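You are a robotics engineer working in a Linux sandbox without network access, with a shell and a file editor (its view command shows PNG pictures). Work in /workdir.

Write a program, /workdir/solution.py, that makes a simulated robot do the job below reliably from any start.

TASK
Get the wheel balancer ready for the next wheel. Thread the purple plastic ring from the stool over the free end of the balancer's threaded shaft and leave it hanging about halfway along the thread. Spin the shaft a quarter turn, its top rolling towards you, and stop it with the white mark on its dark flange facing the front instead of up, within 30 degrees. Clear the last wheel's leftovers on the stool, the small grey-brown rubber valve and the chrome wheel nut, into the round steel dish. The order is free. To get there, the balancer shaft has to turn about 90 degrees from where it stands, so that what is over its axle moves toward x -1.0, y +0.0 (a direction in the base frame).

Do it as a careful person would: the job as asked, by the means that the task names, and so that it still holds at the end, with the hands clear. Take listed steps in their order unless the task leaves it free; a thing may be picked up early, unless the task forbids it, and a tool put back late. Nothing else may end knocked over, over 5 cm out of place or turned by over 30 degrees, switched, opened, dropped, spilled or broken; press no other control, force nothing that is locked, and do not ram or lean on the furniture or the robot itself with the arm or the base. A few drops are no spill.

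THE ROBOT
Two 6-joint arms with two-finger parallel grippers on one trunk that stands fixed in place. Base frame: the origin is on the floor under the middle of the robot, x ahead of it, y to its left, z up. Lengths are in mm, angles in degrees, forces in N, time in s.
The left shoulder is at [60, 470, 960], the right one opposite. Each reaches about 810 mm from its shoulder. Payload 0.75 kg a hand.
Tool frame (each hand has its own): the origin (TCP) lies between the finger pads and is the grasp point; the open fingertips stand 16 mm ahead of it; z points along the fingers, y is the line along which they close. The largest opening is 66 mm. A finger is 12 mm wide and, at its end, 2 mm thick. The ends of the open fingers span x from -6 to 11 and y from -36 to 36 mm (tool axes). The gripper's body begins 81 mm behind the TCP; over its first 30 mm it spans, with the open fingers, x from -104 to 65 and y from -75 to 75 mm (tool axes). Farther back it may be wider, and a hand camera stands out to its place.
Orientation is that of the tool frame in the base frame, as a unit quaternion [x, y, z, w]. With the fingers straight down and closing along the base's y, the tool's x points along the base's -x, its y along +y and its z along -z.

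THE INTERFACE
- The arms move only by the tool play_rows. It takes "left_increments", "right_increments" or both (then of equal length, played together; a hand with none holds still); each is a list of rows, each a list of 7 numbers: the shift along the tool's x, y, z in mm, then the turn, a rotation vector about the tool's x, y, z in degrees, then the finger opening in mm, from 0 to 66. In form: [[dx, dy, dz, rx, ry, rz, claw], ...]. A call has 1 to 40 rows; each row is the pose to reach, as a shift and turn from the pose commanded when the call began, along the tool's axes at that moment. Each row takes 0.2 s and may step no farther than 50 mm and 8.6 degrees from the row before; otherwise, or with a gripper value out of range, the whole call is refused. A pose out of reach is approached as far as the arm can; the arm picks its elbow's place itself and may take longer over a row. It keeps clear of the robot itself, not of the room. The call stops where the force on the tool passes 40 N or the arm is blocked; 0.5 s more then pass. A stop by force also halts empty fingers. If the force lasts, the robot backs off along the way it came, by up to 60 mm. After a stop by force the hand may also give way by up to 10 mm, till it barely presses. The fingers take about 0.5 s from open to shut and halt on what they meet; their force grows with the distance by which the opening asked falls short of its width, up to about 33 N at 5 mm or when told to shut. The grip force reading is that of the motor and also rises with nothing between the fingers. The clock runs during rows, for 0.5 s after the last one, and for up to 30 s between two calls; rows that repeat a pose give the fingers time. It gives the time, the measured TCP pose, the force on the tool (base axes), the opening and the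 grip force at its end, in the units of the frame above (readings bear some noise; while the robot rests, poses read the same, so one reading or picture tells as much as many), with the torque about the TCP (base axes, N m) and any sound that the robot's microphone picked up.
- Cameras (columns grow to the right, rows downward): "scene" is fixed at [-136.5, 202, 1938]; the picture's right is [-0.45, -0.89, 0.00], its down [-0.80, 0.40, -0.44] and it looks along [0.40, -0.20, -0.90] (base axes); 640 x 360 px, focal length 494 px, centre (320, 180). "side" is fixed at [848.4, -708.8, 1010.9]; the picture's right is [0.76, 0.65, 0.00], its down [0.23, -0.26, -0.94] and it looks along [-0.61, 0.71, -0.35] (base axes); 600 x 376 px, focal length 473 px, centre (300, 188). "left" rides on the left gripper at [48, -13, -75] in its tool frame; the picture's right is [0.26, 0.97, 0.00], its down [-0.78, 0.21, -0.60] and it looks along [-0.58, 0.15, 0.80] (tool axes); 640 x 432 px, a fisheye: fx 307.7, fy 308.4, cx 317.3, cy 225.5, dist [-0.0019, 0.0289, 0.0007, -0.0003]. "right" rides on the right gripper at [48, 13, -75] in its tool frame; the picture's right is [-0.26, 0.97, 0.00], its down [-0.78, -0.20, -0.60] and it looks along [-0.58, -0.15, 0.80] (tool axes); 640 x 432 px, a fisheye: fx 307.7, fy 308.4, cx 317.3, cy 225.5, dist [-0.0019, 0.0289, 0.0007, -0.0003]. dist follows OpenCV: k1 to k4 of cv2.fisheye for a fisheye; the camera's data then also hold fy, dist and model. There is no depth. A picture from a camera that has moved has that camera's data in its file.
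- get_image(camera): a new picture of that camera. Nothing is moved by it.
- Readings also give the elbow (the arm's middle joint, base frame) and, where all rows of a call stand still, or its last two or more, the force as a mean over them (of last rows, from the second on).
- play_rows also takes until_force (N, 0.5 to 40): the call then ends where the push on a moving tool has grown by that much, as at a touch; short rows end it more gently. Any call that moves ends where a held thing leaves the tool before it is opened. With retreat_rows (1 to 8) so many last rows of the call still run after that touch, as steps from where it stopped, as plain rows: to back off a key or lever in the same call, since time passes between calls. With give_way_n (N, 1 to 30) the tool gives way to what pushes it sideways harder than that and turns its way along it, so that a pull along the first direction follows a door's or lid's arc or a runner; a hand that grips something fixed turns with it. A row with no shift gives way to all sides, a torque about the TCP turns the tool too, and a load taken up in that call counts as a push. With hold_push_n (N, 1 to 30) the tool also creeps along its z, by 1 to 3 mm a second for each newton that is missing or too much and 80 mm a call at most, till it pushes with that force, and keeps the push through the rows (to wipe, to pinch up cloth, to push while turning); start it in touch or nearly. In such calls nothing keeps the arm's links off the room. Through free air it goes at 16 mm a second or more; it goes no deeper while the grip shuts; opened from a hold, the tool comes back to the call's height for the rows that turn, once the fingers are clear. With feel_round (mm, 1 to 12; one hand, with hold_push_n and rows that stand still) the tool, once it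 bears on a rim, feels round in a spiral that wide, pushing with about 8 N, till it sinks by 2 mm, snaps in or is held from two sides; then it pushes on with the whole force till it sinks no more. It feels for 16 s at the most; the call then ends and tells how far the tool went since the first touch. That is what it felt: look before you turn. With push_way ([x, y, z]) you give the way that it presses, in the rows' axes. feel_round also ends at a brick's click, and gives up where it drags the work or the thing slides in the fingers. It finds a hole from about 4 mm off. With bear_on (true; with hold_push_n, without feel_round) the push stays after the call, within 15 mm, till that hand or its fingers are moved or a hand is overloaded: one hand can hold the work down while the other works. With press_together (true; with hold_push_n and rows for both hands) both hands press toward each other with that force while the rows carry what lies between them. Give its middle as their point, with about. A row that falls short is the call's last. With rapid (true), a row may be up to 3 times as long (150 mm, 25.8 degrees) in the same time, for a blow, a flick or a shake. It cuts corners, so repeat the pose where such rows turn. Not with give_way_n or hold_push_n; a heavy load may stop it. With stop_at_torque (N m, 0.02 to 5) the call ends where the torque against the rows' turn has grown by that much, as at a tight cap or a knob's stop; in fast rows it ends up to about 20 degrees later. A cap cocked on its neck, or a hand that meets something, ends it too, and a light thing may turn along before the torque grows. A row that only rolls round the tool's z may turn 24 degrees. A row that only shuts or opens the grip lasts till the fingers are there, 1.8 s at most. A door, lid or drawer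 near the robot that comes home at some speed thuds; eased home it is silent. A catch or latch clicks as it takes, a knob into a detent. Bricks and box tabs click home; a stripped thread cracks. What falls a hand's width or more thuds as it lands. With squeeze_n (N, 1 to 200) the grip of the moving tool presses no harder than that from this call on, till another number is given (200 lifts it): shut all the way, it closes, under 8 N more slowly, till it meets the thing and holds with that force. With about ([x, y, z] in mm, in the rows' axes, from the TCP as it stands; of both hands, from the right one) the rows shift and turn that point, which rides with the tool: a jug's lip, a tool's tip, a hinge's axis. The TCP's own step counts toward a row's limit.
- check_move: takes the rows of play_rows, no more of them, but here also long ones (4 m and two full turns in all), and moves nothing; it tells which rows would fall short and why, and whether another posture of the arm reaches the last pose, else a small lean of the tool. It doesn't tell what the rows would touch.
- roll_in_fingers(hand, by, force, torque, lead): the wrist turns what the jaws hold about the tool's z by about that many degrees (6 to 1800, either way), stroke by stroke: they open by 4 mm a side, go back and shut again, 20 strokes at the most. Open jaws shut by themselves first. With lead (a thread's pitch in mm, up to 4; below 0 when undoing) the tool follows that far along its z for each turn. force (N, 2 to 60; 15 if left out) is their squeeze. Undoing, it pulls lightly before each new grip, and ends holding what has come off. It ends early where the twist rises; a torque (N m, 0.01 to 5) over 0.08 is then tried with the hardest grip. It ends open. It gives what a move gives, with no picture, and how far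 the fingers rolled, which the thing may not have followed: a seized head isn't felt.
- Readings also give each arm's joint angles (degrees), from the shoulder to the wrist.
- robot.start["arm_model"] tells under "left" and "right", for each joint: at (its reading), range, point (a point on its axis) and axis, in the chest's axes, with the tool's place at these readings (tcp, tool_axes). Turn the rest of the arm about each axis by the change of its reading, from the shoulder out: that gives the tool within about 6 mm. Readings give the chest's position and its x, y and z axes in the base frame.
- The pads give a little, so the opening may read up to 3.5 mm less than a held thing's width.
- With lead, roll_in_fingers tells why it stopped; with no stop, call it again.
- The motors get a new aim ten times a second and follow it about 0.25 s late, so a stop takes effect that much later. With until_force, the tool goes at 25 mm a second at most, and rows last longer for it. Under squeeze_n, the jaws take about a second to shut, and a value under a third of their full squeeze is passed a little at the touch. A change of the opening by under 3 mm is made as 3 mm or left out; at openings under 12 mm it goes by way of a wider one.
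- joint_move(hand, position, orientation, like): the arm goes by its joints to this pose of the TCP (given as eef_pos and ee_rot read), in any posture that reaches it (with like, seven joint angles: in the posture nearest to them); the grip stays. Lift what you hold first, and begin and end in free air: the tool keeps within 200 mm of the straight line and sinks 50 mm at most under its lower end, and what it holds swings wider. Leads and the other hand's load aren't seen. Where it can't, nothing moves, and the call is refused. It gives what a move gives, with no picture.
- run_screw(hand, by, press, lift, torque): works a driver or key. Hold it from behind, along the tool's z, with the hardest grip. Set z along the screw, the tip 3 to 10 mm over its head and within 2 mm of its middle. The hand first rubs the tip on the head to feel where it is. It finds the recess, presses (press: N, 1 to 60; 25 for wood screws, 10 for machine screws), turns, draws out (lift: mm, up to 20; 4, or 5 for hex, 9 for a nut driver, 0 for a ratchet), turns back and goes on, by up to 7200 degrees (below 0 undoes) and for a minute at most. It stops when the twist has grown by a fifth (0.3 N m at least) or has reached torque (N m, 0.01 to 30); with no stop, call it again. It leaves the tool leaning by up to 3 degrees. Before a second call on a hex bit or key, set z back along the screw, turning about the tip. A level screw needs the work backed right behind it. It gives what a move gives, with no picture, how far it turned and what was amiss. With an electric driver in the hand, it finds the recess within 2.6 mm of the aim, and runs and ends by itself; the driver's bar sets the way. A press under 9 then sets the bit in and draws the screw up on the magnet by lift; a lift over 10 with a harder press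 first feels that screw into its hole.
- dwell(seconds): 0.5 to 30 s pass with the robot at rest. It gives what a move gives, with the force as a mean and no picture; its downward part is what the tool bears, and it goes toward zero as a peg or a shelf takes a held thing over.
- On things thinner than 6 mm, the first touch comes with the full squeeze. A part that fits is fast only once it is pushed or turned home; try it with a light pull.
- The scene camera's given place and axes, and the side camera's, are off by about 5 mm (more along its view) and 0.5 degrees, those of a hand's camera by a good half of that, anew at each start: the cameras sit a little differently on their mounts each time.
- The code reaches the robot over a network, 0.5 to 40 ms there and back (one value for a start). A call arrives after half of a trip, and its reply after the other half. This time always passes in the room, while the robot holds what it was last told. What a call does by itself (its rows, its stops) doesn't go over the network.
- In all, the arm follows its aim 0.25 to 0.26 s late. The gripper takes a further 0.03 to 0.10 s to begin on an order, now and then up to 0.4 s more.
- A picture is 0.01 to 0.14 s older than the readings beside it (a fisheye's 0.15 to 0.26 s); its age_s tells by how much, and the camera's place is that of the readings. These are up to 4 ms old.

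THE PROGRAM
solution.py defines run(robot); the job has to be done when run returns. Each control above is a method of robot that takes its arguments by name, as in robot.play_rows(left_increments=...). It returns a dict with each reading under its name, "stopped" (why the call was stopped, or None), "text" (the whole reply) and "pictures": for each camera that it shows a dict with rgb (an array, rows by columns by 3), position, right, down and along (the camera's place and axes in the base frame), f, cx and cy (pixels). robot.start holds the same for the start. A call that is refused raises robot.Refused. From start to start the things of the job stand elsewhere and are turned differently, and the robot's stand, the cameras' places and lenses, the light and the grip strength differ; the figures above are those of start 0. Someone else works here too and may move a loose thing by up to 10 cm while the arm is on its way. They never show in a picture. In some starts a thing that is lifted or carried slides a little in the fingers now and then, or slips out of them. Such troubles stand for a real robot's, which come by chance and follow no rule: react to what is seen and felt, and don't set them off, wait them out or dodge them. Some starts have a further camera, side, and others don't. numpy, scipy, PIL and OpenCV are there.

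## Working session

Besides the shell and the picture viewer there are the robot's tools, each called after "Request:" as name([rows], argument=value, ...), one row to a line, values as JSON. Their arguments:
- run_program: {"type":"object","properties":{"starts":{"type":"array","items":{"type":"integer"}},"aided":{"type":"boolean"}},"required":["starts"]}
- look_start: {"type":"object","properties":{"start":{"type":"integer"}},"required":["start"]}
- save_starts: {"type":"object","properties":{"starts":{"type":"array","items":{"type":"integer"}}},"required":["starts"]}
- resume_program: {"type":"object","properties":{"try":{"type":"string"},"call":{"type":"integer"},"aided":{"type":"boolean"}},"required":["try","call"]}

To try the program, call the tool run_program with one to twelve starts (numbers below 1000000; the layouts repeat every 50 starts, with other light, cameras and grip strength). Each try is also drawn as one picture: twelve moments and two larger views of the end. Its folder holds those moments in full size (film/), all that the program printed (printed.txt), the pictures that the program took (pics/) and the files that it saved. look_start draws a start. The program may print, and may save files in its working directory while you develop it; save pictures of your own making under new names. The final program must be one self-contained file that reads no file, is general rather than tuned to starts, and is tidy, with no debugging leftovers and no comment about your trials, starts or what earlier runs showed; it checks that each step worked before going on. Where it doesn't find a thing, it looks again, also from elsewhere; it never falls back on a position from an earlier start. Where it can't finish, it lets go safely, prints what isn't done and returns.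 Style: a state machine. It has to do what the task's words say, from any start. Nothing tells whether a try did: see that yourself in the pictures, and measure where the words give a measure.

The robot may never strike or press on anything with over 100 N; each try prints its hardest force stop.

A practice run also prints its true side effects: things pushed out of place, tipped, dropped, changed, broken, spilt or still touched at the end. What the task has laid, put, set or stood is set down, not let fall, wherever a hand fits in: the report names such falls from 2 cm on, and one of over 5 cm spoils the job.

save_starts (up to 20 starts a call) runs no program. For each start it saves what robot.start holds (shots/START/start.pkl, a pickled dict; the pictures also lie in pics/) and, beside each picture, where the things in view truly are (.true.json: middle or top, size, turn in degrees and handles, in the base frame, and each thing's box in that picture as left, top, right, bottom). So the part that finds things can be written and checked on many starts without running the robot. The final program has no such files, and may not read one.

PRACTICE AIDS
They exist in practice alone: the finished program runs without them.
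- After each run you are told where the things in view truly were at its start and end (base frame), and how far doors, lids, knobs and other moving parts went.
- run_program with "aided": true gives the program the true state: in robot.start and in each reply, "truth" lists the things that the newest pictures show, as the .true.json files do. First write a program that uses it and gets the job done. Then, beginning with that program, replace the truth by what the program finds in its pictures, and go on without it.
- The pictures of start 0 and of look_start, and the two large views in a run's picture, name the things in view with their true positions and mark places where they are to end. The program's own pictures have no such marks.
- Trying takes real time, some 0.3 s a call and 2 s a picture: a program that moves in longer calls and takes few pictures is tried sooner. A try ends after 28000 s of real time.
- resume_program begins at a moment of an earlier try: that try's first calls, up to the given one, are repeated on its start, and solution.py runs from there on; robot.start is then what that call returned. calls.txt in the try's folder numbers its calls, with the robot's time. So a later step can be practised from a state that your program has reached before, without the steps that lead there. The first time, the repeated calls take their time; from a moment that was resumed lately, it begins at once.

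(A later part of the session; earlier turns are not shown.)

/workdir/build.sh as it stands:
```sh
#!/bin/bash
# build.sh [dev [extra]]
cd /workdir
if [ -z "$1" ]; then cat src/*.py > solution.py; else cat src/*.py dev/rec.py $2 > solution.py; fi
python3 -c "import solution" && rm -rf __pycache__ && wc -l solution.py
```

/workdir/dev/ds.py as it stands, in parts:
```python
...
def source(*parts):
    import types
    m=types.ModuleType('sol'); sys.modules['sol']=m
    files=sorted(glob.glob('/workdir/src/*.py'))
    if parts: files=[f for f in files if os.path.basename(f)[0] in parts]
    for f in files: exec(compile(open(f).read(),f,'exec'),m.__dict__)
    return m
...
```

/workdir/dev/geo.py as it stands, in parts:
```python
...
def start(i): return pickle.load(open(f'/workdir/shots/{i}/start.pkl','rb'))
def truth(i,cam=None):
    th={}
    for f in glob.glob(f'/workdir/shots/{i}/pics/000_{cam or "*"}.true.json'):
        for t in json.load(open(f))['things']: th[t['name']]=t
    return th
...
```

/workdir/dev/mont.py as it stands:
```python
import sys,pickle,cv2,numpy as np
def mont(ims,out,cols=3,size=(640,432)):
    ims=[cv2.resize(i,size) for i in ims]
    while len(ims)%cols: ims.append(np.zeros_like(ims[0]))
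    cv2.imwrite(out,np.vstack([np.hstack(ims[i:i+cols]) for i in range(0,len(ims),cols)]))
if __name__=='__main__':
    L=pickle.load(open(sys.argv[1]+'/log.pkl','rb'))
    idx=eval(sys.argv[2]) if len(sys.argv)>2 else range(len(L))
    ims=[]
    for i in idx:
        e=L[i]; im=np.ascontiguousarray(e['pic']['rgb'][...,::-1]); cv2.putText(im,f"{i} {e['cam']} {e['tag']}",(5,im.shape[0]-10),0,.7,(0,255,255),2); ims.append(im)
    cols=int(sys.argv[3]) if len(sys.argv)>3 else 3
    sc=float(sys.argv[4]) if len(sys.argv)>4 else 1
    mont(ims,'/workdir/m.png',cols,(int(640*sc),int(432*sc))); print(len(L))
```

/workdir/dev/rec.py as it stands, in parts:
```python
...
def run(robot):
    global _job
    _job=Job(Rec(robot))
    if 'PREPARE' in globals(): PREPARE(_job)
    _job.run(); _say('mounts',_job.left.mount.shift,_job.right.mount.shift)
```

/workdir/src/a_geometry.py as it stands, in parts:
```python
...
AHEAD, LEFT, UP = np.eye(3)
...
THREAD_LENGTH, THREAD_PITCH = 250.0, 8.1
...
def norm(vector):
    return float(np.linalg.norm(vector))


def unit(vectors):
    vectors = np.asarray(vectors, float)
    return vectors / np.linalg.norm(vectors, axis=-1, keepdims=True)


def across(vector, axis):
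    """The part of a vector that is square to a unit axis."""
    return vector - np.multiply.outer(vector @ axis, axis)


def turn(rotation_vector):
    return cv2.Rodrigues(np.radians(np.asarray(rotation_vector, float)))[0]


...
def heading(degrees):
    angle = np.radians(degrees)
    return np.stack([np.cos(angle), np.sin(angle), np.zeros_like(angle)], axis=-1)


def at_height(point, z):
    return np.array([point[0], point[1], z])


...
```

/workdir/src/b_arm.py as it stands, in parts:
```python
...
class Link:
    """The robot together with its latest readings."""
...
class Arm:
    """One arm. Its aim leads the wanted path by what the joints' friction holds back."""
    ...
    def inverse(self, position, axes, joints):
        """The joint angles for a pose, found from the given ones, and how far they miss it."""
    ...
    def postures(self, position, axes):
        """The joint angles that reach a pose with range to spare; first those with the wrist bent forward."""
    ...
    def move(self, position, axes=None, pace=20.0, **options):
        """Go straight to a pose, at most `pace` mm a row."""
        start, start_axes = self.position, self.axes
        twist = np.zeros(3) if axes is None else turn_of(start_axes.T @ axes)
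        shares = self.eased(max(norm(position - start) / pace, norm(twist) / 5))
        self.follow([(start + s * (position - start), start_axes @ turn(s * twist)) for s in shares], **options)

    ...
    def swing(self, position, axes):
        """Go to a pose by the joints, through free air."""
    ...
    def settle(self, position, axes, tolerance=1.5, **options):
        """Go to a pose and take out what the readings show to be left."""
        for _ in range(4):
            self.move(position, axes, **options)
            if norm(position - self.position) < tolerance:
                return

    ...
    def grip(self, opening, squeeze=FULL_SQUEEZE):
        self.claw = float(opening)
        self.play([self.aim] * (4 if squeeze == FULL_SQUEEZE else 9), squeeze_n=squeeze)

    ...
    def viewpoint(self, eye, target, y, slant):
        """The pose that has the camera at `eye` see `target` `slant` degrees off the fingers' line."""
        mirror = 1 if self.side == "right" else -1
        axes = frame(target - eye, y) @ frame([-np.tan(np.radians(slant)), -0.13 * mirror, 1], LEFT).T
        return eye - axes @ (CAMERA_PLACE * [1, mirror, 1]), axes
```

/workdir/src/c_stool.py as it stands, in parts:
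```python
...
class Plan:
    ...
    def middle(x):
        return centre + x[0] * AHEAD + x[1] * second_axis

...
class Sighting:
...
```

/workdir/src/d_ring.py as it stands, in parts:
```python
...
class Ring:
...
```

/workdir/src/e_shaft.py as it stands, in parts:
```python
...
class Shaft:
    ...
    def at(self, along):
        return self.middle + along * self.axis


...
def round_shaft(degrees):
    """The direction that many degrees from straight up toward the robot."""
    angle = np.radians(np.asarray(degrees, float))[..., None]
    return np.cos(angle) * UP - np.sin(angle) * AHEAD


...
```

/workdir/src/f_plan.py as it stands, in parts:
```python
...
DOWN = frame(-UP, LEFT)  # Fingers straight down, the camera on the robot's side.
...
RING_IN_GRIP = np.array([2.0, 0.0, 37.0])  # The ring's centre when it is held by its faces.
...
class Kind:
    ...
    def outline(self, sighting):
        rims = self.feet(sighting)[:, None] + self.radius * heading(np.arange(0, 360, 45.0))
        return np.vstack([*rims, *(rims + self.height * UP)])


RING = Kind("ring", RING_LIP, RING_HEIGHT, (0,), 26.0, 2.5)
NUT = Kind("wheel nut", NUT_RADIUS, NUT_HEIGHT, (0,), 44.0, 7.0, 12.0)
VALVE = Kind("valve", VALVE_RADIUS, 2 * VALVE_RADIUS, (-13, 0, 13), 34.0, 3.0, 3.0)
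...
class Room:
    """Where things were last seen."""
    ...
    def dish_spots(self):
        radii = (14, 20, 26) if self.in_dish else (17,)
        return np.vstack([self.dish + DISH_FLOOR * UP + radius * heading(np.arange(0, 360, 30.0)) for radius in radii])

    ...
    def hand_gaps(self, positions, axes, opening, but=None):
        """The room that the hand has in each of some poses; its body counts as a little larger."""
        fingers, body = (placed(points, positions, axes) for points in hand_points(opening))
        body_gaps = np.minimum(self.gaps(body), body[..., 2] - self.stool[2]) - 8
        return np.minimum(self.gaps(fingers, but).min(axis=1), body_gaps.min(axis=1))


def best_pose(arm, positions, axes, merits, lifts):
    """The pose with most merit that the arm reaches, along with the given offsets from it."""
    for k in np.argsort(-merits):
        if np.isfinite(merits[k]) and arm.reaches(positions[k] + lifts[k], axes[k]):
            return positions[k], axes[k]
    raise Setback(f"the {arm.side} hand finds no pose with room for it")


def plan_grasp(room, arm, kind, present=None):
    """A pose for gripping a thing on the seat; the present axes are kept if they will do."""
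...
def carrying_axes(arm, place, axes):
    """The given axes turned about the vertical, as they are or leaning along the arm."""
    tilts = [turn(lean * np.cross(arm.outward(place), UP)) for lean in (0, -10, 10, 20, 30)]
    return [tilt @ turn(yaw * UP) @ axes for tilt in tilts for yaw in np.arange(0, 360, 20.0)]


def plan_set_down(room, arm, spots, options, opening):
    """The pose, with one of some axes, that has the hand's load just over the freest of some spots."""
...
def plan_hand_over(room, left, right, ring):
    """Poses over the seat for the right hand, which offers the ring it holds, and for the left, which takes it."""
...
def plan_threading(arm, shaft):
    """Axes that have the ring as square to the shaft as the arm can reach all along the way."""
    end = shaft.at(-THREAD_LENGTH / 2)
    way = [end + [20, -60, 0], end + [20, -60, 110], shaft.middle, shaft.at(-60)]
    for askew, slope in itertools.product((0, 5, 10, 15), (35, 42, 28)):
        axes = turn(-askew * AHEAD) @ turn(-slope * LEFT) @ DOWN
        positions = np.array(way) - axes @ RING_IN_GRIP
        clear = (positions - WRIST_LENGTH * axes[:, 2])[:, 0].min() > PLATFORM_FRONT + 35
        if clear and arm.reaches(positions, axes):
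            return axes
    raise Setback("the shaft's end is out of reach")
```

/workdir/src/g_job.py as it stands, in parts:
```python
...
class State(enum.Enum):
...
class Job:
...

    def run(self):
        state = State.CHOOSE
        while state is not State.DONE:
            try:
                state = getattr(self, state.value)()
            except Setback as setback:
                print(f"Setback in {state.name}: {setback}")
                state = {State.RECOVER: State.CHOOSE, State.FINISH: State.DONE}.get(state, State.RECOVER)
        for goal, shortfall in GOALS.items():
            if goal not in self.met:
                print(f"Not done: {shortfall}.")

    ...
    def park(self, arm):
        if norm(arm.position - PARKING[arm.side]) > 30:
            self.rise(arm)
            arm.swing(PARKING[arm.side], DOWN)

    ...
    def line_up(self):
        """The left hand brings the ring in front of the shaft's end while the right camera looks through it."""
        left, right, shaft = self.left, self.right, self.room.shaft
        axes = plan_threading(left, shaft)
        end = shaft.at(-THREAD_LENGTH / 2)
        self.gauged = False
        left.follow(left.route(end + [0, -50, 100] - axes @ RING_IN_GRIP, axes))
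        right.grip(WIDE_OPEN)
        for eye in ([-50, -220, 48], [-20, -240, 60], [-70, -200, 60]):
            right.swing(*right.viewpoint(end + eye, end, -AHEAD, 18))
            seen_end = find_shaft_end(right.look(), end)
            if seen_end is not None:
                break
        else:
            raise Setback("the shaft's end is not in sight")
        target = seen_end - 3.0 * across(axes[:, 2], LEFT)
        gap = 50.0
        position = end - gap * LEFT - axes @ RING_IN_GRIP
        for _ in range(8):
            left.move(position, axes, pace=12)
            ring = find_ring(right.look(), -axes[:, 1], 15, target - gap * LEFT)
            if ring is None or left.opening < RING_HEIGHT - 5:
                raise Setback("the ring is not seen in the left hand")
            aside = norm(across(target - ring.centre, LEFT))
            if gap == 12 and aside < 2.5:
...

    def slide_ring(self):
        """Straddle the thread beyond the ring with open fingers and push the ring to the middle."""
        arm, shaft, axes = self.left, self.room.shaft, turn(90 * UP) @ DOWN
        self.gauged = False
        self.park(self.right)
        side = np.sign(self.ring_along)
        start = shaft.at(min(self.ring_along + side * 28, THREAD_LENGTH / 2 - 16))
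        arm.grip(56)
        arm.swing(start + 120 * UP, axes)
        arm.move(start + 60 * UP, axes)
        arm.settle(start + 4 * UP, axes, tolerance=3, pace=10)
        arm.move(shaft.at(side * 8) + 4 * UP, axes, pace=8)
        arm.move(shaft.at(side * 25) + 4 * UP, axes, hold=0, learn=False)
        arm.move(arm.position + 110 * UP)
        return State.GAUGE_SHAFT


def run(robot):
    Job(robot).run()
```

```bash
cd /workdir && cat > dev/t_plan.py <<'E'
from ds import *
import geo,time
S=source(); globals().update({k:v for k,v in S.__dict__.items() if not k.startswith('_')})
class R: pass
def J(a,p,A):
    j=a.postures(p,A); return '-' if not j else ','.join(str(int(v)) for v in j[0][3:])
for i in (eval(sys.argv[1]) if len(sys.argv)>1 else range(50)):
    r=R(); r.start=geo.start(i); L=Link(r); La=Arm(L,'left'); Ra=Arm(L,'right'); T=geo.truth(i)
    X,P=T['balancer shaft']['pivot'][:2]
    room=Room(Shaft(np.array([X,P-170,700.]),LEFT,1),np.array([X-20,P-560,635.]),at_height(T['steel parts dish']['centre'],635.))
    for k,n in((RING,'purple hub ring'),(VALVE,'perished snap-in valve'),(NUT,'chrome wheel nut')):
        room.on_seat[k]=Sighting(at_height(T[n]['centre'],635.),1,heading(np.float64(T[n]['yaw']+90)) if k is VALVE else None)
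    o=f'{i} {X:.0f} {P:.0f}'
    for k in(RING,VALVE,NUT):
        try:
            p,A=plan_grasp(room,Ra,k); g=min(room.hand_gaps(np.array([p-b*A[:,2]]),A[None],k.opening,k)[0] for b in(0,35,80))
            o+=f' | {k.name[-4:]} lean{np.degrees(np.arccos(min(1,-A[2,2]))):.0f} g{g:.0f} {J(Ra,p,A)} {J(Ra,at_height(p-80*A[:,2],805.),A)[:1]=="-" and "NOSWING" or ""}'
            s=room.on_seat.pop(k); Ra.load=(k.outline(s)-p)@A
            if k is RING:
                g,t=plan_hand_over(room,La,Ra,Ring((s.centre+4.5*UP-p)@A,UP@A,1)); o+=f' give {J(Ra,*g)} take {J(La,*t)} h{g[0][2]:.0f}'
                A=plan_threading(La,room.shaft); end=room.shaft.at(-125); o+=f' thr {J(La,end+[0,-50,100]-A@RING_IN_GRIP,A)}'
                o+=' obs '+' '.join(J(Ra,*Ra.viewpoint(end+e,end,-AHEAD,18)) for e in ([-50,-220,48],[-20,-240,60],[-70,-200,60]))
            else:
                L.readings=dict(L.readings,right_ee_rot=Rotation.from_matrix(A).as_quat(),right_eef_pos=p)
                op=25 if k is VALVE else 32
                p,A2=plan_set_down(room,Ra,room.dish_spots(),carrying_axes(Ra,room.dish,A),op)
                o+=f' dn tilt{np.degrees(np.arccos(min(1,A2[2]@A[2]))):.0f} g{room.hand_gaps(p[None],A2[None],op)[0]:.0f} {J(Ra,p,A2)}'
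                room.in_dish[k]=Sighting(at_height(p+A2@Ra.load.mean(0),649.),1,unit(across(A2[:,0],UP)))
        except Setback as e: o+=f' !!{e}'
    miss=[n for n,a,pose in [*[(f'sv{k}',Ra,Ra.viewpoint(room.stool+s,room.stool,LEFT,22)) for k,s in enumerate(([-120,0,440],[-60,-110,360],[-130,70,360],[-20,0,340]))],
          *[(f'ga{d}',La,La.viewpoint(room.shaft.at(90)+260*round_shaft(d),room.shaft.at(110),LEFT,15)) for d in(45,25,65)],
          *[(f'fork{d}',La,(room.shaft.at(d),turn(90*UP)@DOWN)) for d in(-150,0,110)],
          *[(f'arc{d}',La,(room.shaft.at(135)+81*round_shaft(d),DOWN)) for d in(-48,48)],('pl',La,(PARKING['left'],DOWN)),('pr',Ra,(PARKING['right'],DOWN))] if not a.postures(*pose)]
    print(o,miss or '')
E
python3 dev/t_plan.py > /tmp/plan.txt; awk 'NR%5==1' /tmp/plan.txt | cut -c1-260; echo; grep -E '!!|NOSW|\[' /tmp/plan.txt | cut -c1-300 | head -20
```

```text
0 420 260 | ring lean0 g39 0,20,-8  give 68,39,-35 take 49,37,21 h790 !!the shaft's end is out of reach | alve lean0 g9 0,35,-76  dn tilt0 g8 0,41,-59 |  nut lean0 g26 0,28,-1  dn tilt10 g6 0,53,-7 ['fork-150']
5 470 310 | ring lean0 g34 0,33,-6  give 64,39,-26 take 56,39,9 h760 thr -35,46,82 obs 103,48,-148 84,53,-136 113,39,-152 | alve lean0 g44 0,22,-78  dn tilt0 g7 0,57,-63 |  nut lean0 g41 0,38,1  dn tilt10 g5 0,39,72 ['fork-150']
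10 520 410 | ring lean0 g42 0,40,-1  give 53,43,-7 take 59,45,0 h760 thr -38,46,74 obs 93,41,-126 76,50,-114 97,30,-125 | alve lean0 g45 0,32,-7  dn tilt30 g10 0,20,35 |  nut lean21 g25 6,28,-13  dn tilt0 g2 -3,30,7 ['sv3', 'fork-150']
15 420 310 | ring lean0 g27 0,24,0  give 74,37,-39 take 57,33,10 h760 thr -38,52,86 obs 112,49,-158 92,51,-145 -54,-40,17 | alve lean0 g42 0,19,-18  dn tilt0 g8 0,43,-28 |  nut lean0 g17 0,11,21  dn tilt10 g5 0,53,-4 ['fork-150']
20 420 310 | ring lean0 g18 0,24,-2  give 74,37,-39 take 57,33,10 h760 thr -38,52,86 obs 112,49,-158 92,51,-145 -54,-40,17 | alve lean0 g42 0,30,-55  dn tilt0 g7 0,46,-61 |  nut lean0 g46 0,23,3  dn tilt10 g6 0,58,-1 ['fork-150']
25 370 310 | ring lean0 g25 0,20,-42  give 84,36,-52 take 57,28,14 h760 thr -38,59,89 obs -57,-51,12 101,51,-154 -43,-43,8 | alve lean7 g21 3,16,5  dn tilt0 g9 6,43,32 |  nut lean14 g19 20,24,17  dn tilt0 g4 -21,41,-63 ['fork-150']
30 470 360 | ring lean0 g42 0,29,-1  give 64,39,-23 take 60,38,3 h760 thr -38,52,79 obs 104,44,-144 85,50,-131 114,34,-147 | alve lean0 g44 0,16,-44  dn tilt10 g8 0,47,-44 |  nut lean0 g29 0,46,-7  dn tilt0 g3 0,57,4 ['fork-150']
35 420 310 | ring lean0 g19 0,19,-1  give 74,37,-39 take 57,33,10 h760 thr -38,52,86 obs 112,49,-158 92,51,-145 -54,-40,17 | alve lean0 g30 0,13,62  dn tilt0 g7 0,44,64 |  nut lean0 g42 0,23,-4  dn tilt10 g6 0,56,3 ['fork-150']
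40 370 310 | ring lean0 g26 0,16,-45  give 84,36,-52 take 57,28,14 h760 thr -38,59,89 obs -57,-51,12 101,51,-155 -43,-43,8 | alve lean7 g43 12,14,14  dn tilt0 g8 7,42,37 |  nut lean0 g35 0,32,4  dn tilt10 g5 0,24,21 ['fork-150']
45 420 310 | ring lean0 g42 0,26,-4  give 74,37,-39 take 57,33,10 h760 thr -38,52,86 obs 112,49,-158 92,51,-145 -54,-40,17 | alve lean0 g35 0,19,24  dn tilt0 g7 0,41,19 |  nut lean7 g28 6,20,12  dn tilt10 g7 3,62,25 ['fork-150']

0 420 260 | ring lean0 g39 0,20,-8  give 68,39,-35 take 49,37,21 h790 !!the shaft's end is out of reach | alve lean0 g9 0,35,-76  dn tilt0 g8 0,41,-59 |  nut lean0 g26 0,28,-1  dn tilt10 g6 0,53,-7 ['fork-150']
1 420 260 | ring lean0 g22 0,23,-7  give 68,39,-35 take 49,37,21 h790 !!the shaft's end is out of reach | alve lean14 g5 60,15,-117  dn tilt0 g10 19,43,-72 |  nut lean0 g32 0,12,0  dn tilt0 g6 0,40,34 ['fork-150']
2 370 260 | ring lean0 g25 0,15,8  give 64,30,-33 take 84,27,-11 h766 thr -27,55,83 obs -63,-54,9 96,54,-158 -48,-48,5 | alve lean21 g12 36,26,11  dn tilt0 g8 21,52,37 |  nut lean0 g17 0,26,-52  dn tilt10 g5 0,21,-39 ['fork-150']
3 470 360 | ring lean0 g34 0,23,-6  give 64,39,-23 take 60,38,3 h760 thr -38,52,79 obs 105,44,-144 85,50,-131 114,34,-147 | alve lean0 g20 0,29,-67  dn tilt0 g7 0,51,-55 |  nut lean0 g46 0,20,-2  dn tilt10 g6 0,62,6 ['fork-150']
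4 420 310 | ring lean0 g19 0,25,-1  give 74,37,-39 take 57,33,10 h760 thr -38,52,86 obs 112,49,-158 92,51,-145 -54,-40,17 | alve lean0 g24 0,15,71  dn tilt0 g7 0,38,63 |  nut lean0 g21 0,21,4  dn tilt10 g5 0,50,-4 ['fork-150']
5 470 310 | ring lean0 g34 0,33,-6  give 64,39,-26 take 56,39,9 h760 thr -35,46,82 obs 103,48,-148 84,53,-136 113,39,-152 | alve lean0 g44 0,22,-78  dn tilt0 g7 0,57,-63 |  nut lean0 g41 0,38,1  dn tilt10 g5 0,39,72 ['fork-150']
6 420 260 | ring lean0 g42 0,15,-3  give 68,39,-35 take 49,37,21 h790 !!the shaft's end is out of reach | alve lean14 g27 -2,23,-2 NOSWING dn tilt0 g11 0,58,2 |  nut lean0 g32 0,27,-1  dn tilt10 g5 0,26,-5 ['fork-150']
7 420 310 | ring lean0 g19 0,11,-29  give 74,37,-39 take 57,33,10 h760 thr -38,52,86 obs 112,49,-158 92,51,-145 -54,-40,17 | alve lean0 g42 0,18,-86  dn tilt0 g8 0,46,-55 |  nut lean0 g49 0,32,0  dn tilt10 g5 0,58,18 ['fork-150']
8 420 260 | ring lean0 g21 0,20,-10  give 68,39,-35 take 49,37,21 h790 !!the shaft's end is out of reach | alve lean7 g19 32,11,70  dn tilt0 g9 10,39,114 |  nut lean0 g17 0,34,70  dn tilt0 g3 0,37,80 ['fork-150']
9 420 310 | ring lean0 g35 0,21,-4  give 74,37,-39 take 57,33,10 h760 thr -38,52,86 obs 112,49,-158 92,51,-145 -54,-40,17 | alve lean0 g50 0,12,56  dn tilt0 g7 0,46,63 |  nut lean0 g32 0,42,1  dn tilt10 g5 0,58,16 ['fork-150']
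10 520 410 | ring lean0 g42 0,40,-1  give 53,43,-7 take 59,45,0 h760 thr -38,46,74 obs 93,41,-126 76,50,-114 97,30,-125 | alve lean0 g45 0,32,-7  dn tilt30 g10 0,20,35 |  nut lean21 g25 6,28,-13  dn tilt0 g2 -3,30,7 ['sv3', 'fork-150']
11 470 310 | ring lean0 g25 0,24,23  give 64,39,-26 take 56,39,9 h760 thr -35,46,82 obs 102,48,-148 84,53,-136 113,39,-152 | alve lean0 g42 0,41,-65  dn tilt0 g8 0,43,-27 |  nut lean0 g46 0,15,4  dn tilt10 g5 0,54,17 ['fork-150']
12 520 410 | ring lean0 g23 0,41,-6  give 53,43,-7 take 59,45,0 h760 thr -38,46,74 obs 93,41,-126 76,50,-114 97,30,-126 | alve lean0 g43 0,34,14  dn tilt30 g11 0,23,38 |  nut lean21 g16 21,36,-53  dn tilt0 g2 15,38,-39 ['sv3', 'fork-150']
13 370 260 | ring lean0 g20 0,15,-45  give 64,30,-33 take 84,27,-11 h766 thr -27,55,84 obs -63,-54,8 96,54,-158 -48,-48,5 | alve lean0 g42 0,11,-68  dn tilt0 g8 0,34,-55 |  nut lean0 g36 0,27,0  dn tilt10 g5 0,45,18 ['fork-150']
14 420 310 | ring lean7 g21 -3,22,-6 NOSWING give 63,45,-30 take 57,33,10 h761 thr -38,52,86 obs 112,49,-158 92,51,-145 -54,-40,17 | alve lean0 g61 0,16,81  dn tilt0 g7 0,45,98 |  nut lean0 g46 0,19,2  dn tilt10 g6 0,59,46 ['fork-150']
15 420 310 | ring lean0 g27 0,24,0  give 74,37,-39 take 57,33,10 h760 thr -38,52,86 obs 112,49,-158 92,51,-145 -54,-40,17 | alve lean0 g42 0,19,-18  dn tilt0 g8 0,43,-28 |  nut lean0 g17 0,11,21  dn tilt10 g5 0,53,-4 ['fork-150']
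17 420 260 | ring lean0 g29 0,10,-45  give 68,39,-35 take 49,37,21 h790 !!the shaft's end is out of reach | alve lean7 g41 -2,17,-3  dn tilt0 g8 1,50,6 |  nut lean0 g38 0,23,-2  dn tilt10 g6 0,29,-2 ['fork-150']
18 420 260 | ring lean0 g36 0,19,-9  give 68,39,-35 take 49,37,21 h790 !!the shaft's end is out of reach | alve lean0 g38 0,11,68  dn tilt0 g7 0,40,87 |  nut lean0 g22 0,30,-2  dn tilt10 g5 0,54,33 ['fork-150']
20 420 310 | ring lean0 g18 0,24,-2  give 74,37,-39 take 57,33,10 h760 thr -38,52,86 obs 112,49,-158 92,51,-145 -54,-40,17 | alve lean0 g42 0,30,-55  dn tilt0 g7 0,46,-61 |  nut lean0 g46 0,23,3  dn tilt10 g6 0,58,-1 ['fork-150']
24 420 310 | ring lean0 g32 0,23,0  give 74,37,-39 take 57,33,10 h760 thr -38,52,86 obs 112,49,-158 92,51,-145 -54,-40,17 | alve lean7 g21 22,17,49  dn tilt0 g8 9,46,60 |  nut lean7 g23 0,18,-1  dn tilt20 g8 0,25,0 ['fork-150']
```

```bash
cd /workdir && cat > /tmp/t.py <<'E'
import sys; sys.path.insert(0,'/workdir/dev'); sys.argv=['x','[]']
exec(open('/workdir/dev/t_plan.py').read())
r=R(); r.start=geo.start(0); L=Link(r); La=Arm(L,'left'); Ra=Arm(L,'right')
sh=Shaft(np.array([420,90,700.]),LEFT,1); end=sh.at(-125)
way = [end + [20, -60, 0], end + [20, -60, 110], sh.middle, sh.at(-60)]
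for askew, slope in itertools.product((0, 5, 10, 15,20), (35, 42)):
    axes = turn(-askew * AHEAD) @ turn(-slope * LEFT) @ DOWN
    ps=np.array(way) - axes @ RING_IN_GRIP
    print(askew,slope,[(round(norm(p-200*axes[:,2]-La.shoulder)),J(La,p,axes)) for p in ps])
for x in (220,250,280,310):
  for y in (-400,-330):
    print(x,y,[[j.round().tolist() for j in Ra.postures(np.array([x,y,z]),DOWN)] for z in (650.,805.)])
E
python3 /tmp/t.py; grep -c NOSW /tmp/plan.txt; grep '!!' /tmp/plan.txt | grep -v "shaft's end" | cut -c1-250
```

```text
0 35 [(619, '-'), (618, '-'), (447, '-60,34,109'), (499, '-49,41,99')]
0 42 [(613, '-'), (608, '-'), (438, '-74,37,124'), (491, '-62,43,112')]
5 35 [(604, '-'), (602, '-'), (432, '-67,29,118'), (484, '-54,35,106')]
5 42 [(599, '-'), (593, '-'), (425, '-81,33,134'), (478, '-68,38,121')]
10 35 [(589, '-'), (587, '-'), (419, '-77,24,130'), (469, '-60,29,115')]
10 42 [(585, '-'), (579, '-42,56,89'), (413, '-91,30,146'), (464, '-75,34,131')]
15 35 [(574, '-'), (571, '-33,50,85'), (406, '-92,20,146'), (456, '-70,24,127')]
15 42 [(572, '-'), (565, '-45,49,96'), (401, '76,-29,-19'), (452, '-85,30,143')]
20 35 [(561, '-43,34,101'), (556, '-35,42,90'), (393, '67,-18,-11'), (443, '-85,20,144')]
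20 42 [(559, '-57,36,115'), (551, '-48,42,103'), (390, '63,-28,-3'), (440, '-97,28,158')]
220 -400 [[[24.0, 42.0, 151.0, -0.0, -14.0, 24.0]], [[24.0, -7.0, 157.0, 0.0, 30.0, 24.0]]]
220 -330 [[[41.0, 41.0, 145.0, -0.0, -5.0, 41.0]], [[41.0, -1.0, 149.0, 0.0, 31.0, 41.0]]]
250 -400 [[[20.0, 41.0, 146.0, -0.0, -8.0, 20.0]], [[20.0, -2.0, 151.0, 0.0, 31.0, 20.0]]]
250 -330 [[[36.0, 40.0, 140.0, 0.0, -1.0, 36.0]], [[36.0, 3.0, 145.0, 0.0, 33.0, 36.0]]]
280 -400 [[[18.0, 40.0, 141.0, 0.0, -2.0, 18.0]], [[18.0, 2.0, 146.0, 0.0, 33.0, 18.0]]]
280 -330 [[[32.0, 41.0, 136.0, 0.0, 4.0, 32.0]], [[32.0, 6.0, 139.0, 0.0, 35.0, 32.0]]]
310 -400 [[[16.0, 41.0, 136.0, 0.0, 4.0, 16.0]], [[16.0, 6.0, 140.0, 0.0, 34.0, 16.0]]]
310 -330 [[[29.0, 41.0, 130.0, 0.0, 8.0, 29.0]], [[29.0, 10.0, 134.0, 0.0, 36.0, 29.0]]]
5
```

```bash
cd /workdir && cat > /tmp/t.py <<'E'
import sys; sys.path.insert(0,'/workdir/dev'); sys.argv=['x','[]']
exec(open('/workdir/dev/t_plan.py').read())
r=R(); r.start=geo.start(0); L=Link(r); La=Arm(L,'left'); Ra=Arm(L,'right')
for X,P in((420,260),(370,260),(470,310)):
  sh=Shaft(np.array([X,P-170,700.]),LEFT,1); end=sh.at(-125)
  way = [end + [8, -45, 0], sh.middle]
  for askew, slope in itertools.product((0,5, 10, 15), (15,25,35)):
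    axes = turn(-slope * LEFT) @ turn(-askew * AHEAD) @ DOWN
    ps=np.array(way) - axes @ RING_IN_GRIP
    print(X,P,askew,slope,[(round(norm(p-200*axes[:,2]-La.shoulder)),La.inverse(p,axes,np.array([60,50,70,-40,40,90.]))[0].round().astype(int).tolist()[1:]) for p in ps])
E
python3 /tmp/t.py; grep NOSW /tmp/plan.txt | cut -c1-30; python3 -c "
import sys; sys.path.insert(0,'dev'); import geo
for i in (6,14): T=geo.truth(i); print([T[n]['centre'] for n in ('purple hub ring','perished snap-in valve')])"
```

```text
420 260 0 15 [(631, [70, 7, -13, 82, 62]), (485, [46, 85, -18, 41, 64])]
420 260 0 25 [(614, [70, 19, -23, 72, 69]), (463, [45, 91, -37, 35, 85])]
420 260 0 35 [(601, [70, 30, -36, 64, 80]), (447, [45, 96, -60, 35, 109])]
420 260 5 15 [(614, [70, 18, -11, 72, 61]), (470, [44, 90, -15, 34, 61])]
420 260 5 25 [(596, [70, 33, -23, 60, 71]), (447, [43, 96, -39, 27, 86])]
420 260 5 35 [(582, [69, 43, -37, 53, 84]), (429, [43, 101, -69, 28, 116])]
420 260 10 15 [(596, [70, 32, -8, 60, 60]), (455, [42, 94, -10, 27, 55])]
420 260 10 25 [(578, [66, 46, -22, 49, 72]), (432, [41, 100, -42, 19, 87])]
420 260 10 35 [(565, [65, 54, -40, 43, 87]), (414, [42, 105, -81, 22, 128])]
420 260 15 15 [(580, [66, 45, -5, 49, 58]), (441, [41, 98, 0, 20, 45])]
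420 260 15 25 [(562, [62, 55, -22, 39, 71]), (418, [40, 104, -46, 12, 90])]
420 260 15 35 [(548, [61, 62, -43, 34, 91]), (399, [41, 109, -102, 18, 146])]
370 260 0 15 [(608, [70, 21, -14, 76, 67]), (456, [42, 94, -21, 38, 72])]
370 260 0 25 [(594, [70, 34, -25, 66, 77]), (437, [41, 99, -41, 34, 94])]
370 260 0 35 [(583, [70, 43, -38, 61, 88]), (423, [42, 103, -62, 36, 118])]
370 260 5 15 [(590, [69, 38, -12, 63, 68]), (439, [40, 98, -19, 30, 70])]
370 260 5 25 [(575, [65, 48, -26, 55, 79]), (420, [39, 104, -45, 27, 97])]
370 260 5 35 [(564, [64, 54, -41, 51, 92]), (405, [41, 107, -72, 30, 126])]
370 260 10 15 [(572, [63, 50, -11, 52, 67]), (423, [38, 103, -15, 23, 65])]
370 260 10 25 [(557, [61, 58, -26, 45, 80]), (403, [38, 108, -52, 19, 103])]
370 260 10 35 [(546, [60, 63, -44, 42, 97]), (388, [39, 111, -86, 25, 138])]
370 260 15 15 [(555, [59, 59, -8, 42, 65]), (408, [37, 106, -7, 15, 56])]
370 260 15 25 [(540, [58, 65, -27, 35, 81]), (388, [37, 112, -67, 12, 117])]
370 260 15 35 [(528, [58, 70, -49, 34, 102]), (373, [39, 115, -105, 22, 156])]
470 310 0 15 [(616, [70, 16, -12, 76, 56]), (482, [46, 86, -16, 39, 55])]
470 310 0 25 [(595, [70, 33, -24, 62, 66]), (456, [44, 94, -37, 30, 77])]
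470 310 0 35 [(578, [68, 46, -38, 54, 80]), (435, [44, 100, -66, 29, 107])]
470 310 5 15 [(599, [70, 29, -10, 65, 56]), (469, [44, 90, -11, 32, 50])]
470 310 5 25 [(578, [66, 46, -23, 51, 67]), (442, [42, 98, -37, 23, 76])]
470 310 5 35 [(561, [64, 56, -40, 44, 83]), (420, [42, 104, -76, 22, 116])]
470 310 10 15 [(584, [67, 42, -7, 54, 54]), (456, [42, 94, -3, 26, 41])]
470 310 10 25 [(562, [62, 55, -21, 42, 66]), (429, [41, 101, -35, 15, 73])]
470 310 10 35 [(545, [60, 63, -42, 35, 85]), (406, [41, 107, -92, 17, 130])]
470 310 15 15 [(569, [63, 51, -2, 45, 50]), (445, [42, 97, 9, 21, 28])]
470 310 15 25 [(547, [59, 62, -19, 33, 64]), (417, [40, 104, -29, 8, 64])]
470 310 15 35 [(530, [58, 69, -45, 27, 88]), (395, [41, 110, -120, 13, 156])]
6 420 260 | ring lean0 g42 0,1
14 420 310 | ring lean7 g21 -3
26 420 360 | ring lean0 g23 0,
32 420 310 | ring lean0 g28 0,
47 420 310 | ring lean0 g31 0,
[[368.0, -375.0, 640.0], [286.0, -387.0, 644.0]]
[[283.0, -281.0, 640.0], [373.0, -371.0, 644.0]]
```

```bash
cd /workdir && cat > /tmp/t.py <<'E'
import sys; sys.path.insert(0,'/workdir/dev'); sys.argv=['x','[]']
exec(open('/workdir/dev/t_plan.py').read())
r=R(); r.start=geo.start(14); L=Link(r); La=Arm(L,'left'); Ra=Arm(L,'right'); T=geo.truth(14)
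X,P=T['balancer shaft']['pivot'][:2]
room=Room(Shaft(np.array([X,P-170,700.]),LEFT,1),np.array([X-20,P-560,635.]),at_height(T['steel parts dish']['centre'],635.))
for k,n in((RING,'purple hub ring'),(VALVE,'perished snap-in valve'),(NUT,'chrome wheel nut')):
    room.on_seat[k]=Sighting(at_height(T[n]['centre'],635.),1,heading(np.float64(T[n]['yaw']+90)) if k is VALVE else None)
p,A=plan_grasp(room,Ra,RING); print(p,A,Ra.postures(p,A))
q=at_height(p-80*A[:,2],805.); print(Ra.inverse(q,A,Ra.postures(p,A)[0]),Ra.lower,Ra.upper)
E
python3 /tmp/t.py
```

```text
[ 308.1 -300.8  653.9] [[-0.7 -0.7 -0.1]
 [-0.7  0.7 -0.1]
 [ 0.1 -0.  -1. ]] [array([ 35.1,  42.3, 122.6,  -3.2,  22.1,  -6.9])]
(array([ 35.4,  16. , 123.7,  -1.6,  47.2,  -8.5]), 0.022454987128051142) [-175. -104.    2. -175. -105. -175.] [175.  70. 178. 175. 126. 175.]
```

```bash
cd /workdir && cat > dev/ed.py <<'E'
def sub(f,a,b):
    f='/workdir/src/'+[x for x in __import__('os').listdir('/workdir/src') if x.startswith(f)][0]
    s=open(f).read(); assert s.count(a)>=1,(f,a); open(f,'w').write(s.replace(a,b))
def between(f,a,b,new):
    f='/workdir/src/'+[x for x in __import__('os').listdir('/workdir/src') if x.startswith(f)][0]
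    s=open(f).read(); i=s.index(a); j=s.index(b,i) if b else len(s); open(f,'w').write(s[:i]+new+s[j:])
E
python3 - <<'E'
import sys; sys.path.insert(0,'dev')
from ed import *
sub('f','way = [end + [20, -60, 0], end + [20, -60, 110], shaft.middle, shaft.at(-60)]','way = [end + [8, -46, 0], end + [0, -40, 100], shaft.at(-60), shaft.middle]')
sub('f','itertools.product((0, 5, 10, 15), (35, 42, 28))','itertools.product((0, 4, 8, 12, 16), (35, 42, 28))')
sub('f','axes = turn(-askew * AHEAD) @ turn(-slope * LEFT) @ DOWN','axes = turn(-slope * LEFT) @ turn(-askew * AHEAD) @ DOWN')
sub('g','end + [0, -50, 100]','end + [0, -40, 100]')
sub('g','gap = 50.0','gap = 40.0')
between('g','    def slide_ring','def run(','''    def slide_ring(self):
        """Straddle the thread beyond the ring with open fingers and push the ring to the middle."""
        arm, shaft, side = self.left, self.room.shaft, np.sign(self.ring_along)
        self.gauged = False
        start = shaft.at(min(self.ring_along + side * 32, THREAD_LENGTH / 2 - 18)) + 4 * UP
        goal = shaft.at(side * 8) + 4 * UP
        axes = np.array([turn(-lean * AHEAD) @ turn(90 * UP) @ DOWN for lean in (0, 10, 20, 30)])
        lifts = np.tile([0 * UP, 110 * UP, goal - start], (len(axes), 1, 1))
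        _, axes = best_pose(arm, np.tile(start, (len(axes), 1)), axes, -np.arange(len(axes)), lifts)
        self.park(self.right)
        arm.grip(56)
        arm.swing(start + 110 * UP, axes)
        arm.move(start + 55 * UP, axes)
        arm.settle(start, axes, tolerance=3, pace=10)
        arm.move(goal, axes, pace=8)
        arm.move(goal + side * 25 * LEFT, axes, hold=0, learn=False)
        arm.move(arm.position + 110 * UP)
        return State.GAUGE_SHAFT


''')
E
sed -i 's/J(Ra,at_height(p-80\*A\[:,2\],805.),A)\[:1\]=="-"/J(Ra,at_height(p-80*A[:,2],805.),A)=="-"/; s/for d in(-150,0,110)/for d in(0,110)/; s/end+\[0,-50,100\]/end+[0,-40,100]/; s/o+=f. thr /o+=f\x27 thr a{np.degrees(np.arccos(min(1,A[1,1]))):.0f} /' dev/t_plan.py
python3 dev/t_plan.py > /tmp/plan.txt;  grep -E '!!|NOSW|\[' /tmp/plan.txt | cut -c1-12,200-300 | head; grep -o '^[0-9]* [0-9]* [0-9]*\|thr a[0-9]*' /tmp/plan.txt | paste - - | cut -d' ' -f2- | sort | uniq -c; grep -E 'g(-|[0-2] )' /tmp/plan.txt | cut -c1-10,140-260; ./build.sh dev
```

```text
10 520 410 |dn tilt0 g2 -3,30,7 ['sv3']
12 520 410 | dn tilt0 g2 15,38,-39 ['sv3']
28 520 410 |dn tilt30 g2 -2,21,-132 ['sv3']
41 520 410 |n tilt10 g5 0,47,4 ['sv3']
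      2 370 260	thr a4
      4 370 310	thr a0
      8 420 260	thr a12
     14 420 310	thr a0
      9 420 360	thr a0
      3 470 310	thr a4
      6 470 360	thr a0
      4 520 410	thr a0
10 520 410 0,32,-7  dn tilt30 g10 0,20,35 |  nut lean21 g25 6,28,-13  dn tilt0 g2 -3,30,7 ['sv3']
12 520 410 0,34,14  dn tilt30 g11 0,23,38 |  nut lean21 g16 21,36,-53  dn tilt0 g2 15,38,-39 ['sv3']
28 520 410 0,32,-37  dn tilt30 g4 1,23,-47 |  nut lean0 g26 0,55,-62  dn tilt30 g2 -2,21,-132 ['sv3']
1541 solution.py
```

Request:
run_program(starts=[2,4,5,6], aided=true)

```text
start 2: the program ran to its end; ended at 285 s after 259 calls; force stops 0; side effects: none; picture: runs/013_start2/film.png
truly, at the start (base frame, mm): purple hub ring middle [299.0, -239.0, 640.0], turned -82.0 degrees; balancer shaft thread top [370.0, 90.0, 718.0], turned 0.0 degrees; balancer shaft middle [370.0, 234.0, 700.0], turned to 0.0 degrees (shut 0.0, open 360.0); perished snap-in valve middle [257.0, -333.0, 644.0], turned -116.0 degrees; top dish top [415.0, -231.0, 649.0], turned -92.0 degrees; chrome wheel nut middle [418.0, -325.0, 650.0], turned 94.0 degrees; steel parts dish middle [415.0, -231.0, 660.0], turned -92.0 degrees; balancer hood middle [666.0, 201.0, 844.0], turned to 72.0 degrees (shut 0.0, open 72.0)
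truly, at the end (base frame, mm): purple hub ring middle [299.0, -239.0, 640.0], turned -82.0 degrees; balancer shaft thread top [370.0, 90.0, 718.0], turned 0.0 degrees; balancer shaft middle [370.0, 234.0, 700.0], turned to 94.3 degrees (shut 0.0, open 360.0); perished snap-in valve middle [397.0, -232.0, 658.0], turned -116.0 degrees; top dish top [415.0, -231.0, 649.0], turned -92.0 degrees; chrome wheel nut middle [423.0, -217.0, 664.0], turned 75.0 degrees; steel parts dish middle [415.0, -231.0, 660.0], turned -92.0 degrees; balancer hood middle [666.0, 201.0, 844.0], turned to 72.0 degrees (shut 0.0, open 72.0); distance gauge arm middle [408.0, 542.0, 802.0], slid to -0.0 (shut 0.0, open 190.0); workshop stool middle [350.0, -300.0, 318.0], turned -90.0 degrees
truly, parts that move: balancer shaft turns from 0 (shut) to 360 (open) degrees: 0 at the start, 0 to 94.3 on the way, 94.3 at the end; balancer hood turns from 0 (shut) to 72 (open) degrees: 72 at the start, 72 to 72 on the way, 72 at the end; distance gauge arm slides from 0 (shut) to 190 (open) mm: -0 at the start, -0 to -0 on the way, -0 at the end
Setback in GAUGE_SHAFT: joint_move was refused: it found no way there; nothing moved
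Setback in GAUGE_SHAFT: joint_move was refused: it found no way there; nothing moved
Setback in GAUGE_SHAFT: joint_move was refused: it found no way there; nothing moved
Setback in GAUGE_SHAFT: joint_move was refused: it found no way there; nothing moved
Setback in GAUGE_SHAFT: joint_move was refused: it found no way there; nothing moved
Setback in GAUGE_SHAFT: joint_move was refused: it found no way there; nothing moved
Setback in GAUGE_SHAFT: joint_move was refused: it found no way there; nothing moved
Setback in GAUGE_SHAFT: joint_move was refused: it found no way there; nothing moved
Setback in GAUGE_SHAFT: joint_move was refused: it found no way there; nothing moved
Setback in GAUGE_SHAFT: joint_move was refused: it found no way there; nothing moved
Setback in GAUGE_SHAFT: joint_move was refused: it found no way there; nothing moved
Setback in GAUGE_SHAFT: joint_move was refused: it found no way there; nothing moved
Setback in GAUGE_SHAFT: joint_move was refused: it found no way there; nothing moved
Setback in GAUGE_SHAFT: joint_move was refused: it found no way there; nothing moved
Setback in GAUGE_SHAFT: joint_move was refused: it found no way there; nothing moved
Setback in GAUGE_SHAFT: joint_move was refused: it found no way there; nothing moved
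Setback in GAUGE_SHAFT: joint_move was refused: it found no way there; nothing moved
Setback in GAUGE_SHAFT: joint_move was refused: it found no way there; nothing moved
Setback in GAUGE_SHAFT: joint_move was refused: it found no way there; nothing moved
Setback in GAUGE_SHAFT: joint_move was refused: it found no way there; nothing moved
Setback in GAUGE_SHAFT: joint_move was refused: it found no way there; nothing moved
Setback in GAUGE_SHAFT: joint_move was refused: it found no way there; nothing moved
Setback in GAUGE_SHAFT: joint_move was refused: it found no way there; nothing moved
Setback in GAUGE_SHAFT: joint_move was refused: it found no way there; nothing moved
Setback in GAUGE_SHAFT: joint_move was refused: it found no way there; nothing moved
Setback in GAUGE_SHAFT: joint_move was refused: it found no way there; nothing moved
Setback in GAUGE_SHAFT: joint_move was refused: it found no way there; nothing moved
Not done: the white mark is not turned to the front.
Not done: the ring does not hang halfway along the thread.

start 4: the program ran to its end; ended at 344 s after 294 calls; force stops 0; side effects: none; picture: runs/013_start4/film.png
truly, at the start (base frame, mm): purple hub ring middle [318.0, -184.0, 640.0], turned -113.0 degrees; balancer shaft thread top [420.0, 140.0, 718.0], turned 0.0 degrees; balancer shaft middle [420.0, 284.0, 700.0], turned to 0.0 degrees (shut 0.0, open 360.0); perished snap-in valve middle [317.0, -273.0, 644.0], turned 55.0 degrees; top dish top [447.0, -243.0, 649.0], turned 90.0 degrees; chrome wheel nut middle [397.0, -350.0, 650.0], turned 61.0 degrees; steel parts dish middle [447.0, -243.0, 660.0], turned 90.0 degrees; workshop stool middle [400.0, -250.0, 318.0], turned -90.0 degrees
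truly, at the end (base frame, mm): purple hub ring middle [318.0, -184.0, 640.0], turned -113.0 degrees; balancer shaft thread top [420.0, 140.0, 718.0], turned 0.0 degrees; balancer shaft middle [420.0, 284.0, 700.0], turned to 95.4 degrees (shut 0.0, open 360.0); perished snap-in valve middle [431.0, -237.0, 658.0], turned 57.0 degrees; top dish top [447.0, -243.0, 649.0], turned 90.0 degrees; chrome wheel nut middle [469.0, -240.0, 664.0], turned 65.0 degrees; steel parts dish middle [447.0, -243.0, 660.0], turned 90.0 degrees; balancer hood middle [716.0, 251.0, 844.0], turned to 72.0 degrees (shut 0.0, open 72.0); workshop stool middle [400.0, -250.0, 318.0], turned -90.0 degrees
truly, parts that move: balancer shaft turns from 0 (shut) to 360 (open) degrees: 0 at the start, 0 to 95.4 on the way, 95.4 at the end; balancer hood turns from 0 (shut) to 72 (open) degrees: 72 at the start, 72 to 72 on the way, 72 at the end; distance gauge arm slides from 0 (shut) to 190 (open) mm: -0 at the start, -0 to -0 on the way, -0 at the end
Setback in GAUGE_SHAFT: joint_move was refused: it found no way there; nothing moved
Setback in GAUGE_SHAFT: joint_move was refused: it found no way there; nothing moved
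Setback in GAUGE_SHAFT: joint_move was refused: it found no way there; nothing moved
Setback in GAUGE_SHAFT: joint_move was refused: it found no way there; nothing moved
Setback in GAUGE_SHAFT: joint_move was refused: it found no way there; nothing moved
Setback in GAUGE_SHAFT: joint_move was refused: it found no way there; nothing moved
Setback in GAUGE_SHAFT: joint_move was refused: it found no way there; nothing moved
Setback in GAUGE_SHAFT: joint_move was refused: it found no way there; nothing moved
Setback in GAUGE_SHAFT: joint_move was refused: it found no way there; nothing moved
Setback in GAUGE_SHAFT: joint_move was refused: it found no way there; nothing moved
Setback in GAUGE_SHAFT: joint_move was refused: it found no way there; nothing moved
Setback in GAUGE_SHAFT: joint_move was refused: it found no way there; nothing moved
Setback in GAUGE_SHAFT: joint_move was refused: it found no way there; nothing moved
Setback in GAUGE_SHAFT: joint_move was refused: it found no way there; nothing moved
Setback in GAUGE_SHAFT: joint_move was refused: it found no way there; nothing moved
Setback in GAUGE_SHAFT: joint_move was refused: it found no way there; nothing moved
Setback in GAUGE_SHAFT: joint_move was refused: it found no way there; nothing moved
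Setback in GAUGE_SHAFT: joint_move was refused: it found no way there; nothing moved
Setback in GAUGE_SHAFT: joint_move was refused: it found no way there; nothing moved
Setback in GAUGE_SHAFT: joint_move was refused: it found no way there; nothing moved
Setback in GAUGE_SHAFT: joint_move was refused: it found no way there; nothing moved
Setback in GAUGE_SHAFT: joint_move was refused: it found no way there; nothing moved
Setback in GAUGE_SHAFT: joint_move was refused: it found no way there; nothing moved
Setback in GAUGE_SHAFT: joint_move was refused: it found no way there; nothing moved
Setback in GAUGE_SHAFT: joint_move was refused: it found no way there; nothing moved
Setback in GAUGE_SHAFT: joint_move was refused: it found no way there; nothing moved
Setback in GAUGE_SHAFT: joint_move was refused: it found no way there; nothing moved
Setback in SET_DOWN: the hand does not get over the dish
Not done: the white mark is not turned to the front.
Not done: the ring does not hang halfway along the thread.

start 5: the program ran to its end; ended at 238 s after 146 calls; force stops 0; side effects: none; picture: runs/013_start5/film.png
truly, at the start (base frame, mm): purple hub ring middle [380.0, -179.0, 640.0], turned -120.0 degrees; balancer shaft thread top [470.0, 140.0, 718.0], turned 0.0 degrees; balancer shaft middle [470.0, 284.0, 700.0], turned to 0.0 degrees (shut 0.0, open 360.0); perished snap-in valve middle [413.0, -368.0, 644.0], turned 5.0 degrees; top dish top [527.0, -198.0, 649.0], turned -96.0 degrees; chrome wheel nut middle [501.0, -339.0, 650.0], turned 157.0 degrees; steel parts dish middle [527.0, -198.0, 660.0], turned -96.0 degrees; workshop stool middle [450.0, -250.0, 318.0], turned -90.0 degrees; balancer hood middle [766.0, 251.0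, 844.0], turned to 72.0 degrees (shut 0.0, open 72.0)
truly, at the end (base frame, mm): purple hub ring middle [466.0, 141.0, 686.0], turned -179.0 degrees; balancer shaft thread top [470.0, 140.0, 718.0], turned 0.0 degrees; balancer shaft middle [470.0, 284.0, 700.0], turned to 90.0 degrees (shut 0.0, open 360.0); perished snap-in valve middle [522.0, -184.0, 658.0], turned 5.0 degrees; top dish top [527.0, -198.0, 649.0], turned -96.0 degrees; chrome wheel nut middle [547.0, -206.0, 664.0], turned 83.0 degrees; steel parts dish middle [527.0, -198.0, 660.0], turned -96.0 degrees; workshop stool middle [450.0, -250.0, 318.0], turned -90.0 degrees
truly, parts that move: balancer shaft turns from 0 (shut) to 360 (open) degrees: 0 at the start, 0 to 101.2 on the way, 90 at the end; balancer hood turns from 0 (shut) to 72 (open) degrees: 72 at the start, 72 to 72 on the way, 72 at the end; distance gauge arm slides from 0 (shut) to 190 (open) mm: -0 at the start, -0 to -0 on the way, -0 at the end

start 6: the program ran to its end; ended at 493 s after 412 calls; force stops 0; side effects: none; picture: runs/013_start6/film.png
truly, at the start (base frame, mm): purple hub ring middle [368.0, -375.0, 640.0], turned 67.0 degrees; balancer shaft thread top [420.0, 90.0, 718.0], turned 0.0 degrees; balancer shaft middle [420.0, 234.0, 700.0], turned to 0.0 degrees (shut 0.0, open 360.0); perished snap-in valve middle [286.0, -387.0, 644.0], turned -64.0 degrees; top dish top [457.0, -245.0, 649.0], turned 93.0 degrees; chrome wheel nut middle [446.0, -379.0, 650.0], turned 71.0 degrees; steel parts dish middle [457.0, -245.0, 660.0], turned 93.0 degrees; workshop stool middle [400.0, -300.0, 318.0], turned -90.0 degrees; balancer hood middle [716.0, 201.0, 844.0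], turned to 72.0 degrees (shut 0.0, open 72.0)
truly, at the end (base frame, mm): purple hub ring middle [364.0, -374.0, 640.0], turned 66.0 degrees; balancer shaft thread top [420.0, 90.0, 718.0], turned 0.0 degrees; balancer shaft middle [420.0, 234.0, 700.0], turned to 96.6 degrees (shut 0.0, open 360.0); perished snap-in valve middle [471.0, -237.0, 658.0], turned -62.0 degrees; top dish top [457.0, -245.0, 649.0], turned 93.0 degrees; chrome wheel nut middle [410.0, -396.0, 645.0], turned 107.0 degrees; steel parts dish middle [457.0, -245.0, 660.0], turned 93.0 degrees; balancer hood middle [716.0, 201.0, 844.0], turned to 72.0 degrees (shut 0.0, open 72.0); workshop stool middle [400.0, -300.0, 318.0], turned -90.0 degrees
truly, parts that move: balancer shaft turns from 0 (shut) to 360 (open) degrees: 0 at the start, 0 to 96.6 on the way, 96.6 at the end; balancer hood turns from 0 (shut) to 72 (open) degrees: 72 at the start, 72 to 72 on the way, 72 at the end; distance gauge arm slides from 0 (shut) to 190 (open) mm: -0 at the start, -0 to -0 on the way, -0 at the end
; nothing moved
Setback in GAUGE_SHAFT: joint_move was refused: it found no way there; nothing moved
Setback in GAUGE_SHAFT: joint_move was refused: it found no way there; nothing moved
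Setback in GAUGE_SHAFT: joint_move was refused: it found no way there; nothing moved
Setback in GAUGE_SHAFT: joint_move was refused: it found no way there; nothing moved
Setback in GAUGE_SHAFT: joint_move was refused: it found no way there; nothing moved
Setback in GAUGE_SHAFT: joint_move was refused: it found no way there; nothing moved
Setback in GAUGE_SHAFT: joint_move was refused: it found no way there; nothing moved
Setback in GAUGE_SHAFT: joint_move was refused: it found no way there; nothing moved
Setback in GAUGE_SHAFT: joint_move was refused: it found no way there; nothing moved
Setback in GAUGE_SHAFT: joint_move was refused: it found no way there; nothing moved
Setback in GAUGE_SHAFT: joint_move was refused: it found no way there; nothing moved
Setback in GAUGE_SHAFT: joint_move was refused: it found no way there; nothing moved
Setback in GAUGE_SHAFT: joint_move was refused: it found no way there; nothing moved
Setback in GAUGE_SHAFT: joint_move was refused: it found no way there; nothing moved
Setback in GAUGE_SHAFT: joint_move was refused: it found no way there; nothing moved
Setback in GAUGE_SHAFT: joint_move was refused: it found no way there; nothing moved
Setback in GAUGE_SHAFT: joint_move was refused: it found no way there; nothing moved
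Setback in GAUGE_SHAFT: joint_move was refused: it found no way there; nothing moved
Setback in PICK: the valve is no longer where it was seen
Setback in PICK: stopped in row 8 (right hand): the held thing left the tool; the commanded pose is now the measured one
Setback in SURVEY_STOOL: the wheel nut is not in sight
Setback in SURVEY_STOOL: the wheel nut is not in sight
Setback in PICK: the wheel nut is no longer where it was seen
Setback in SURVEY_STOOL: the wheel nut is not in sight
Setback in SURVEY_STOOL: the wheel nut is not in sight
Setback in SURVEY_STOOL: the wheel nut is not in sight
Setback in SURVEY_STOOL: the wheel nut is not in sight
Setback in SURVEY_STOOL: the wheel nut is not in sight
Setback in SURVEY_STOOL: the wheel nut is not in sight
Setback in SURVEY_STOOL: the wheel nut is not in sight
Setback in PICK: the wheel nut is no longer where it was seen
Not done: the white mark is not turned to the front.
Not done: the ring does not hang halfway along the thread.
Not done: the wheel nut is not in the dish.
```

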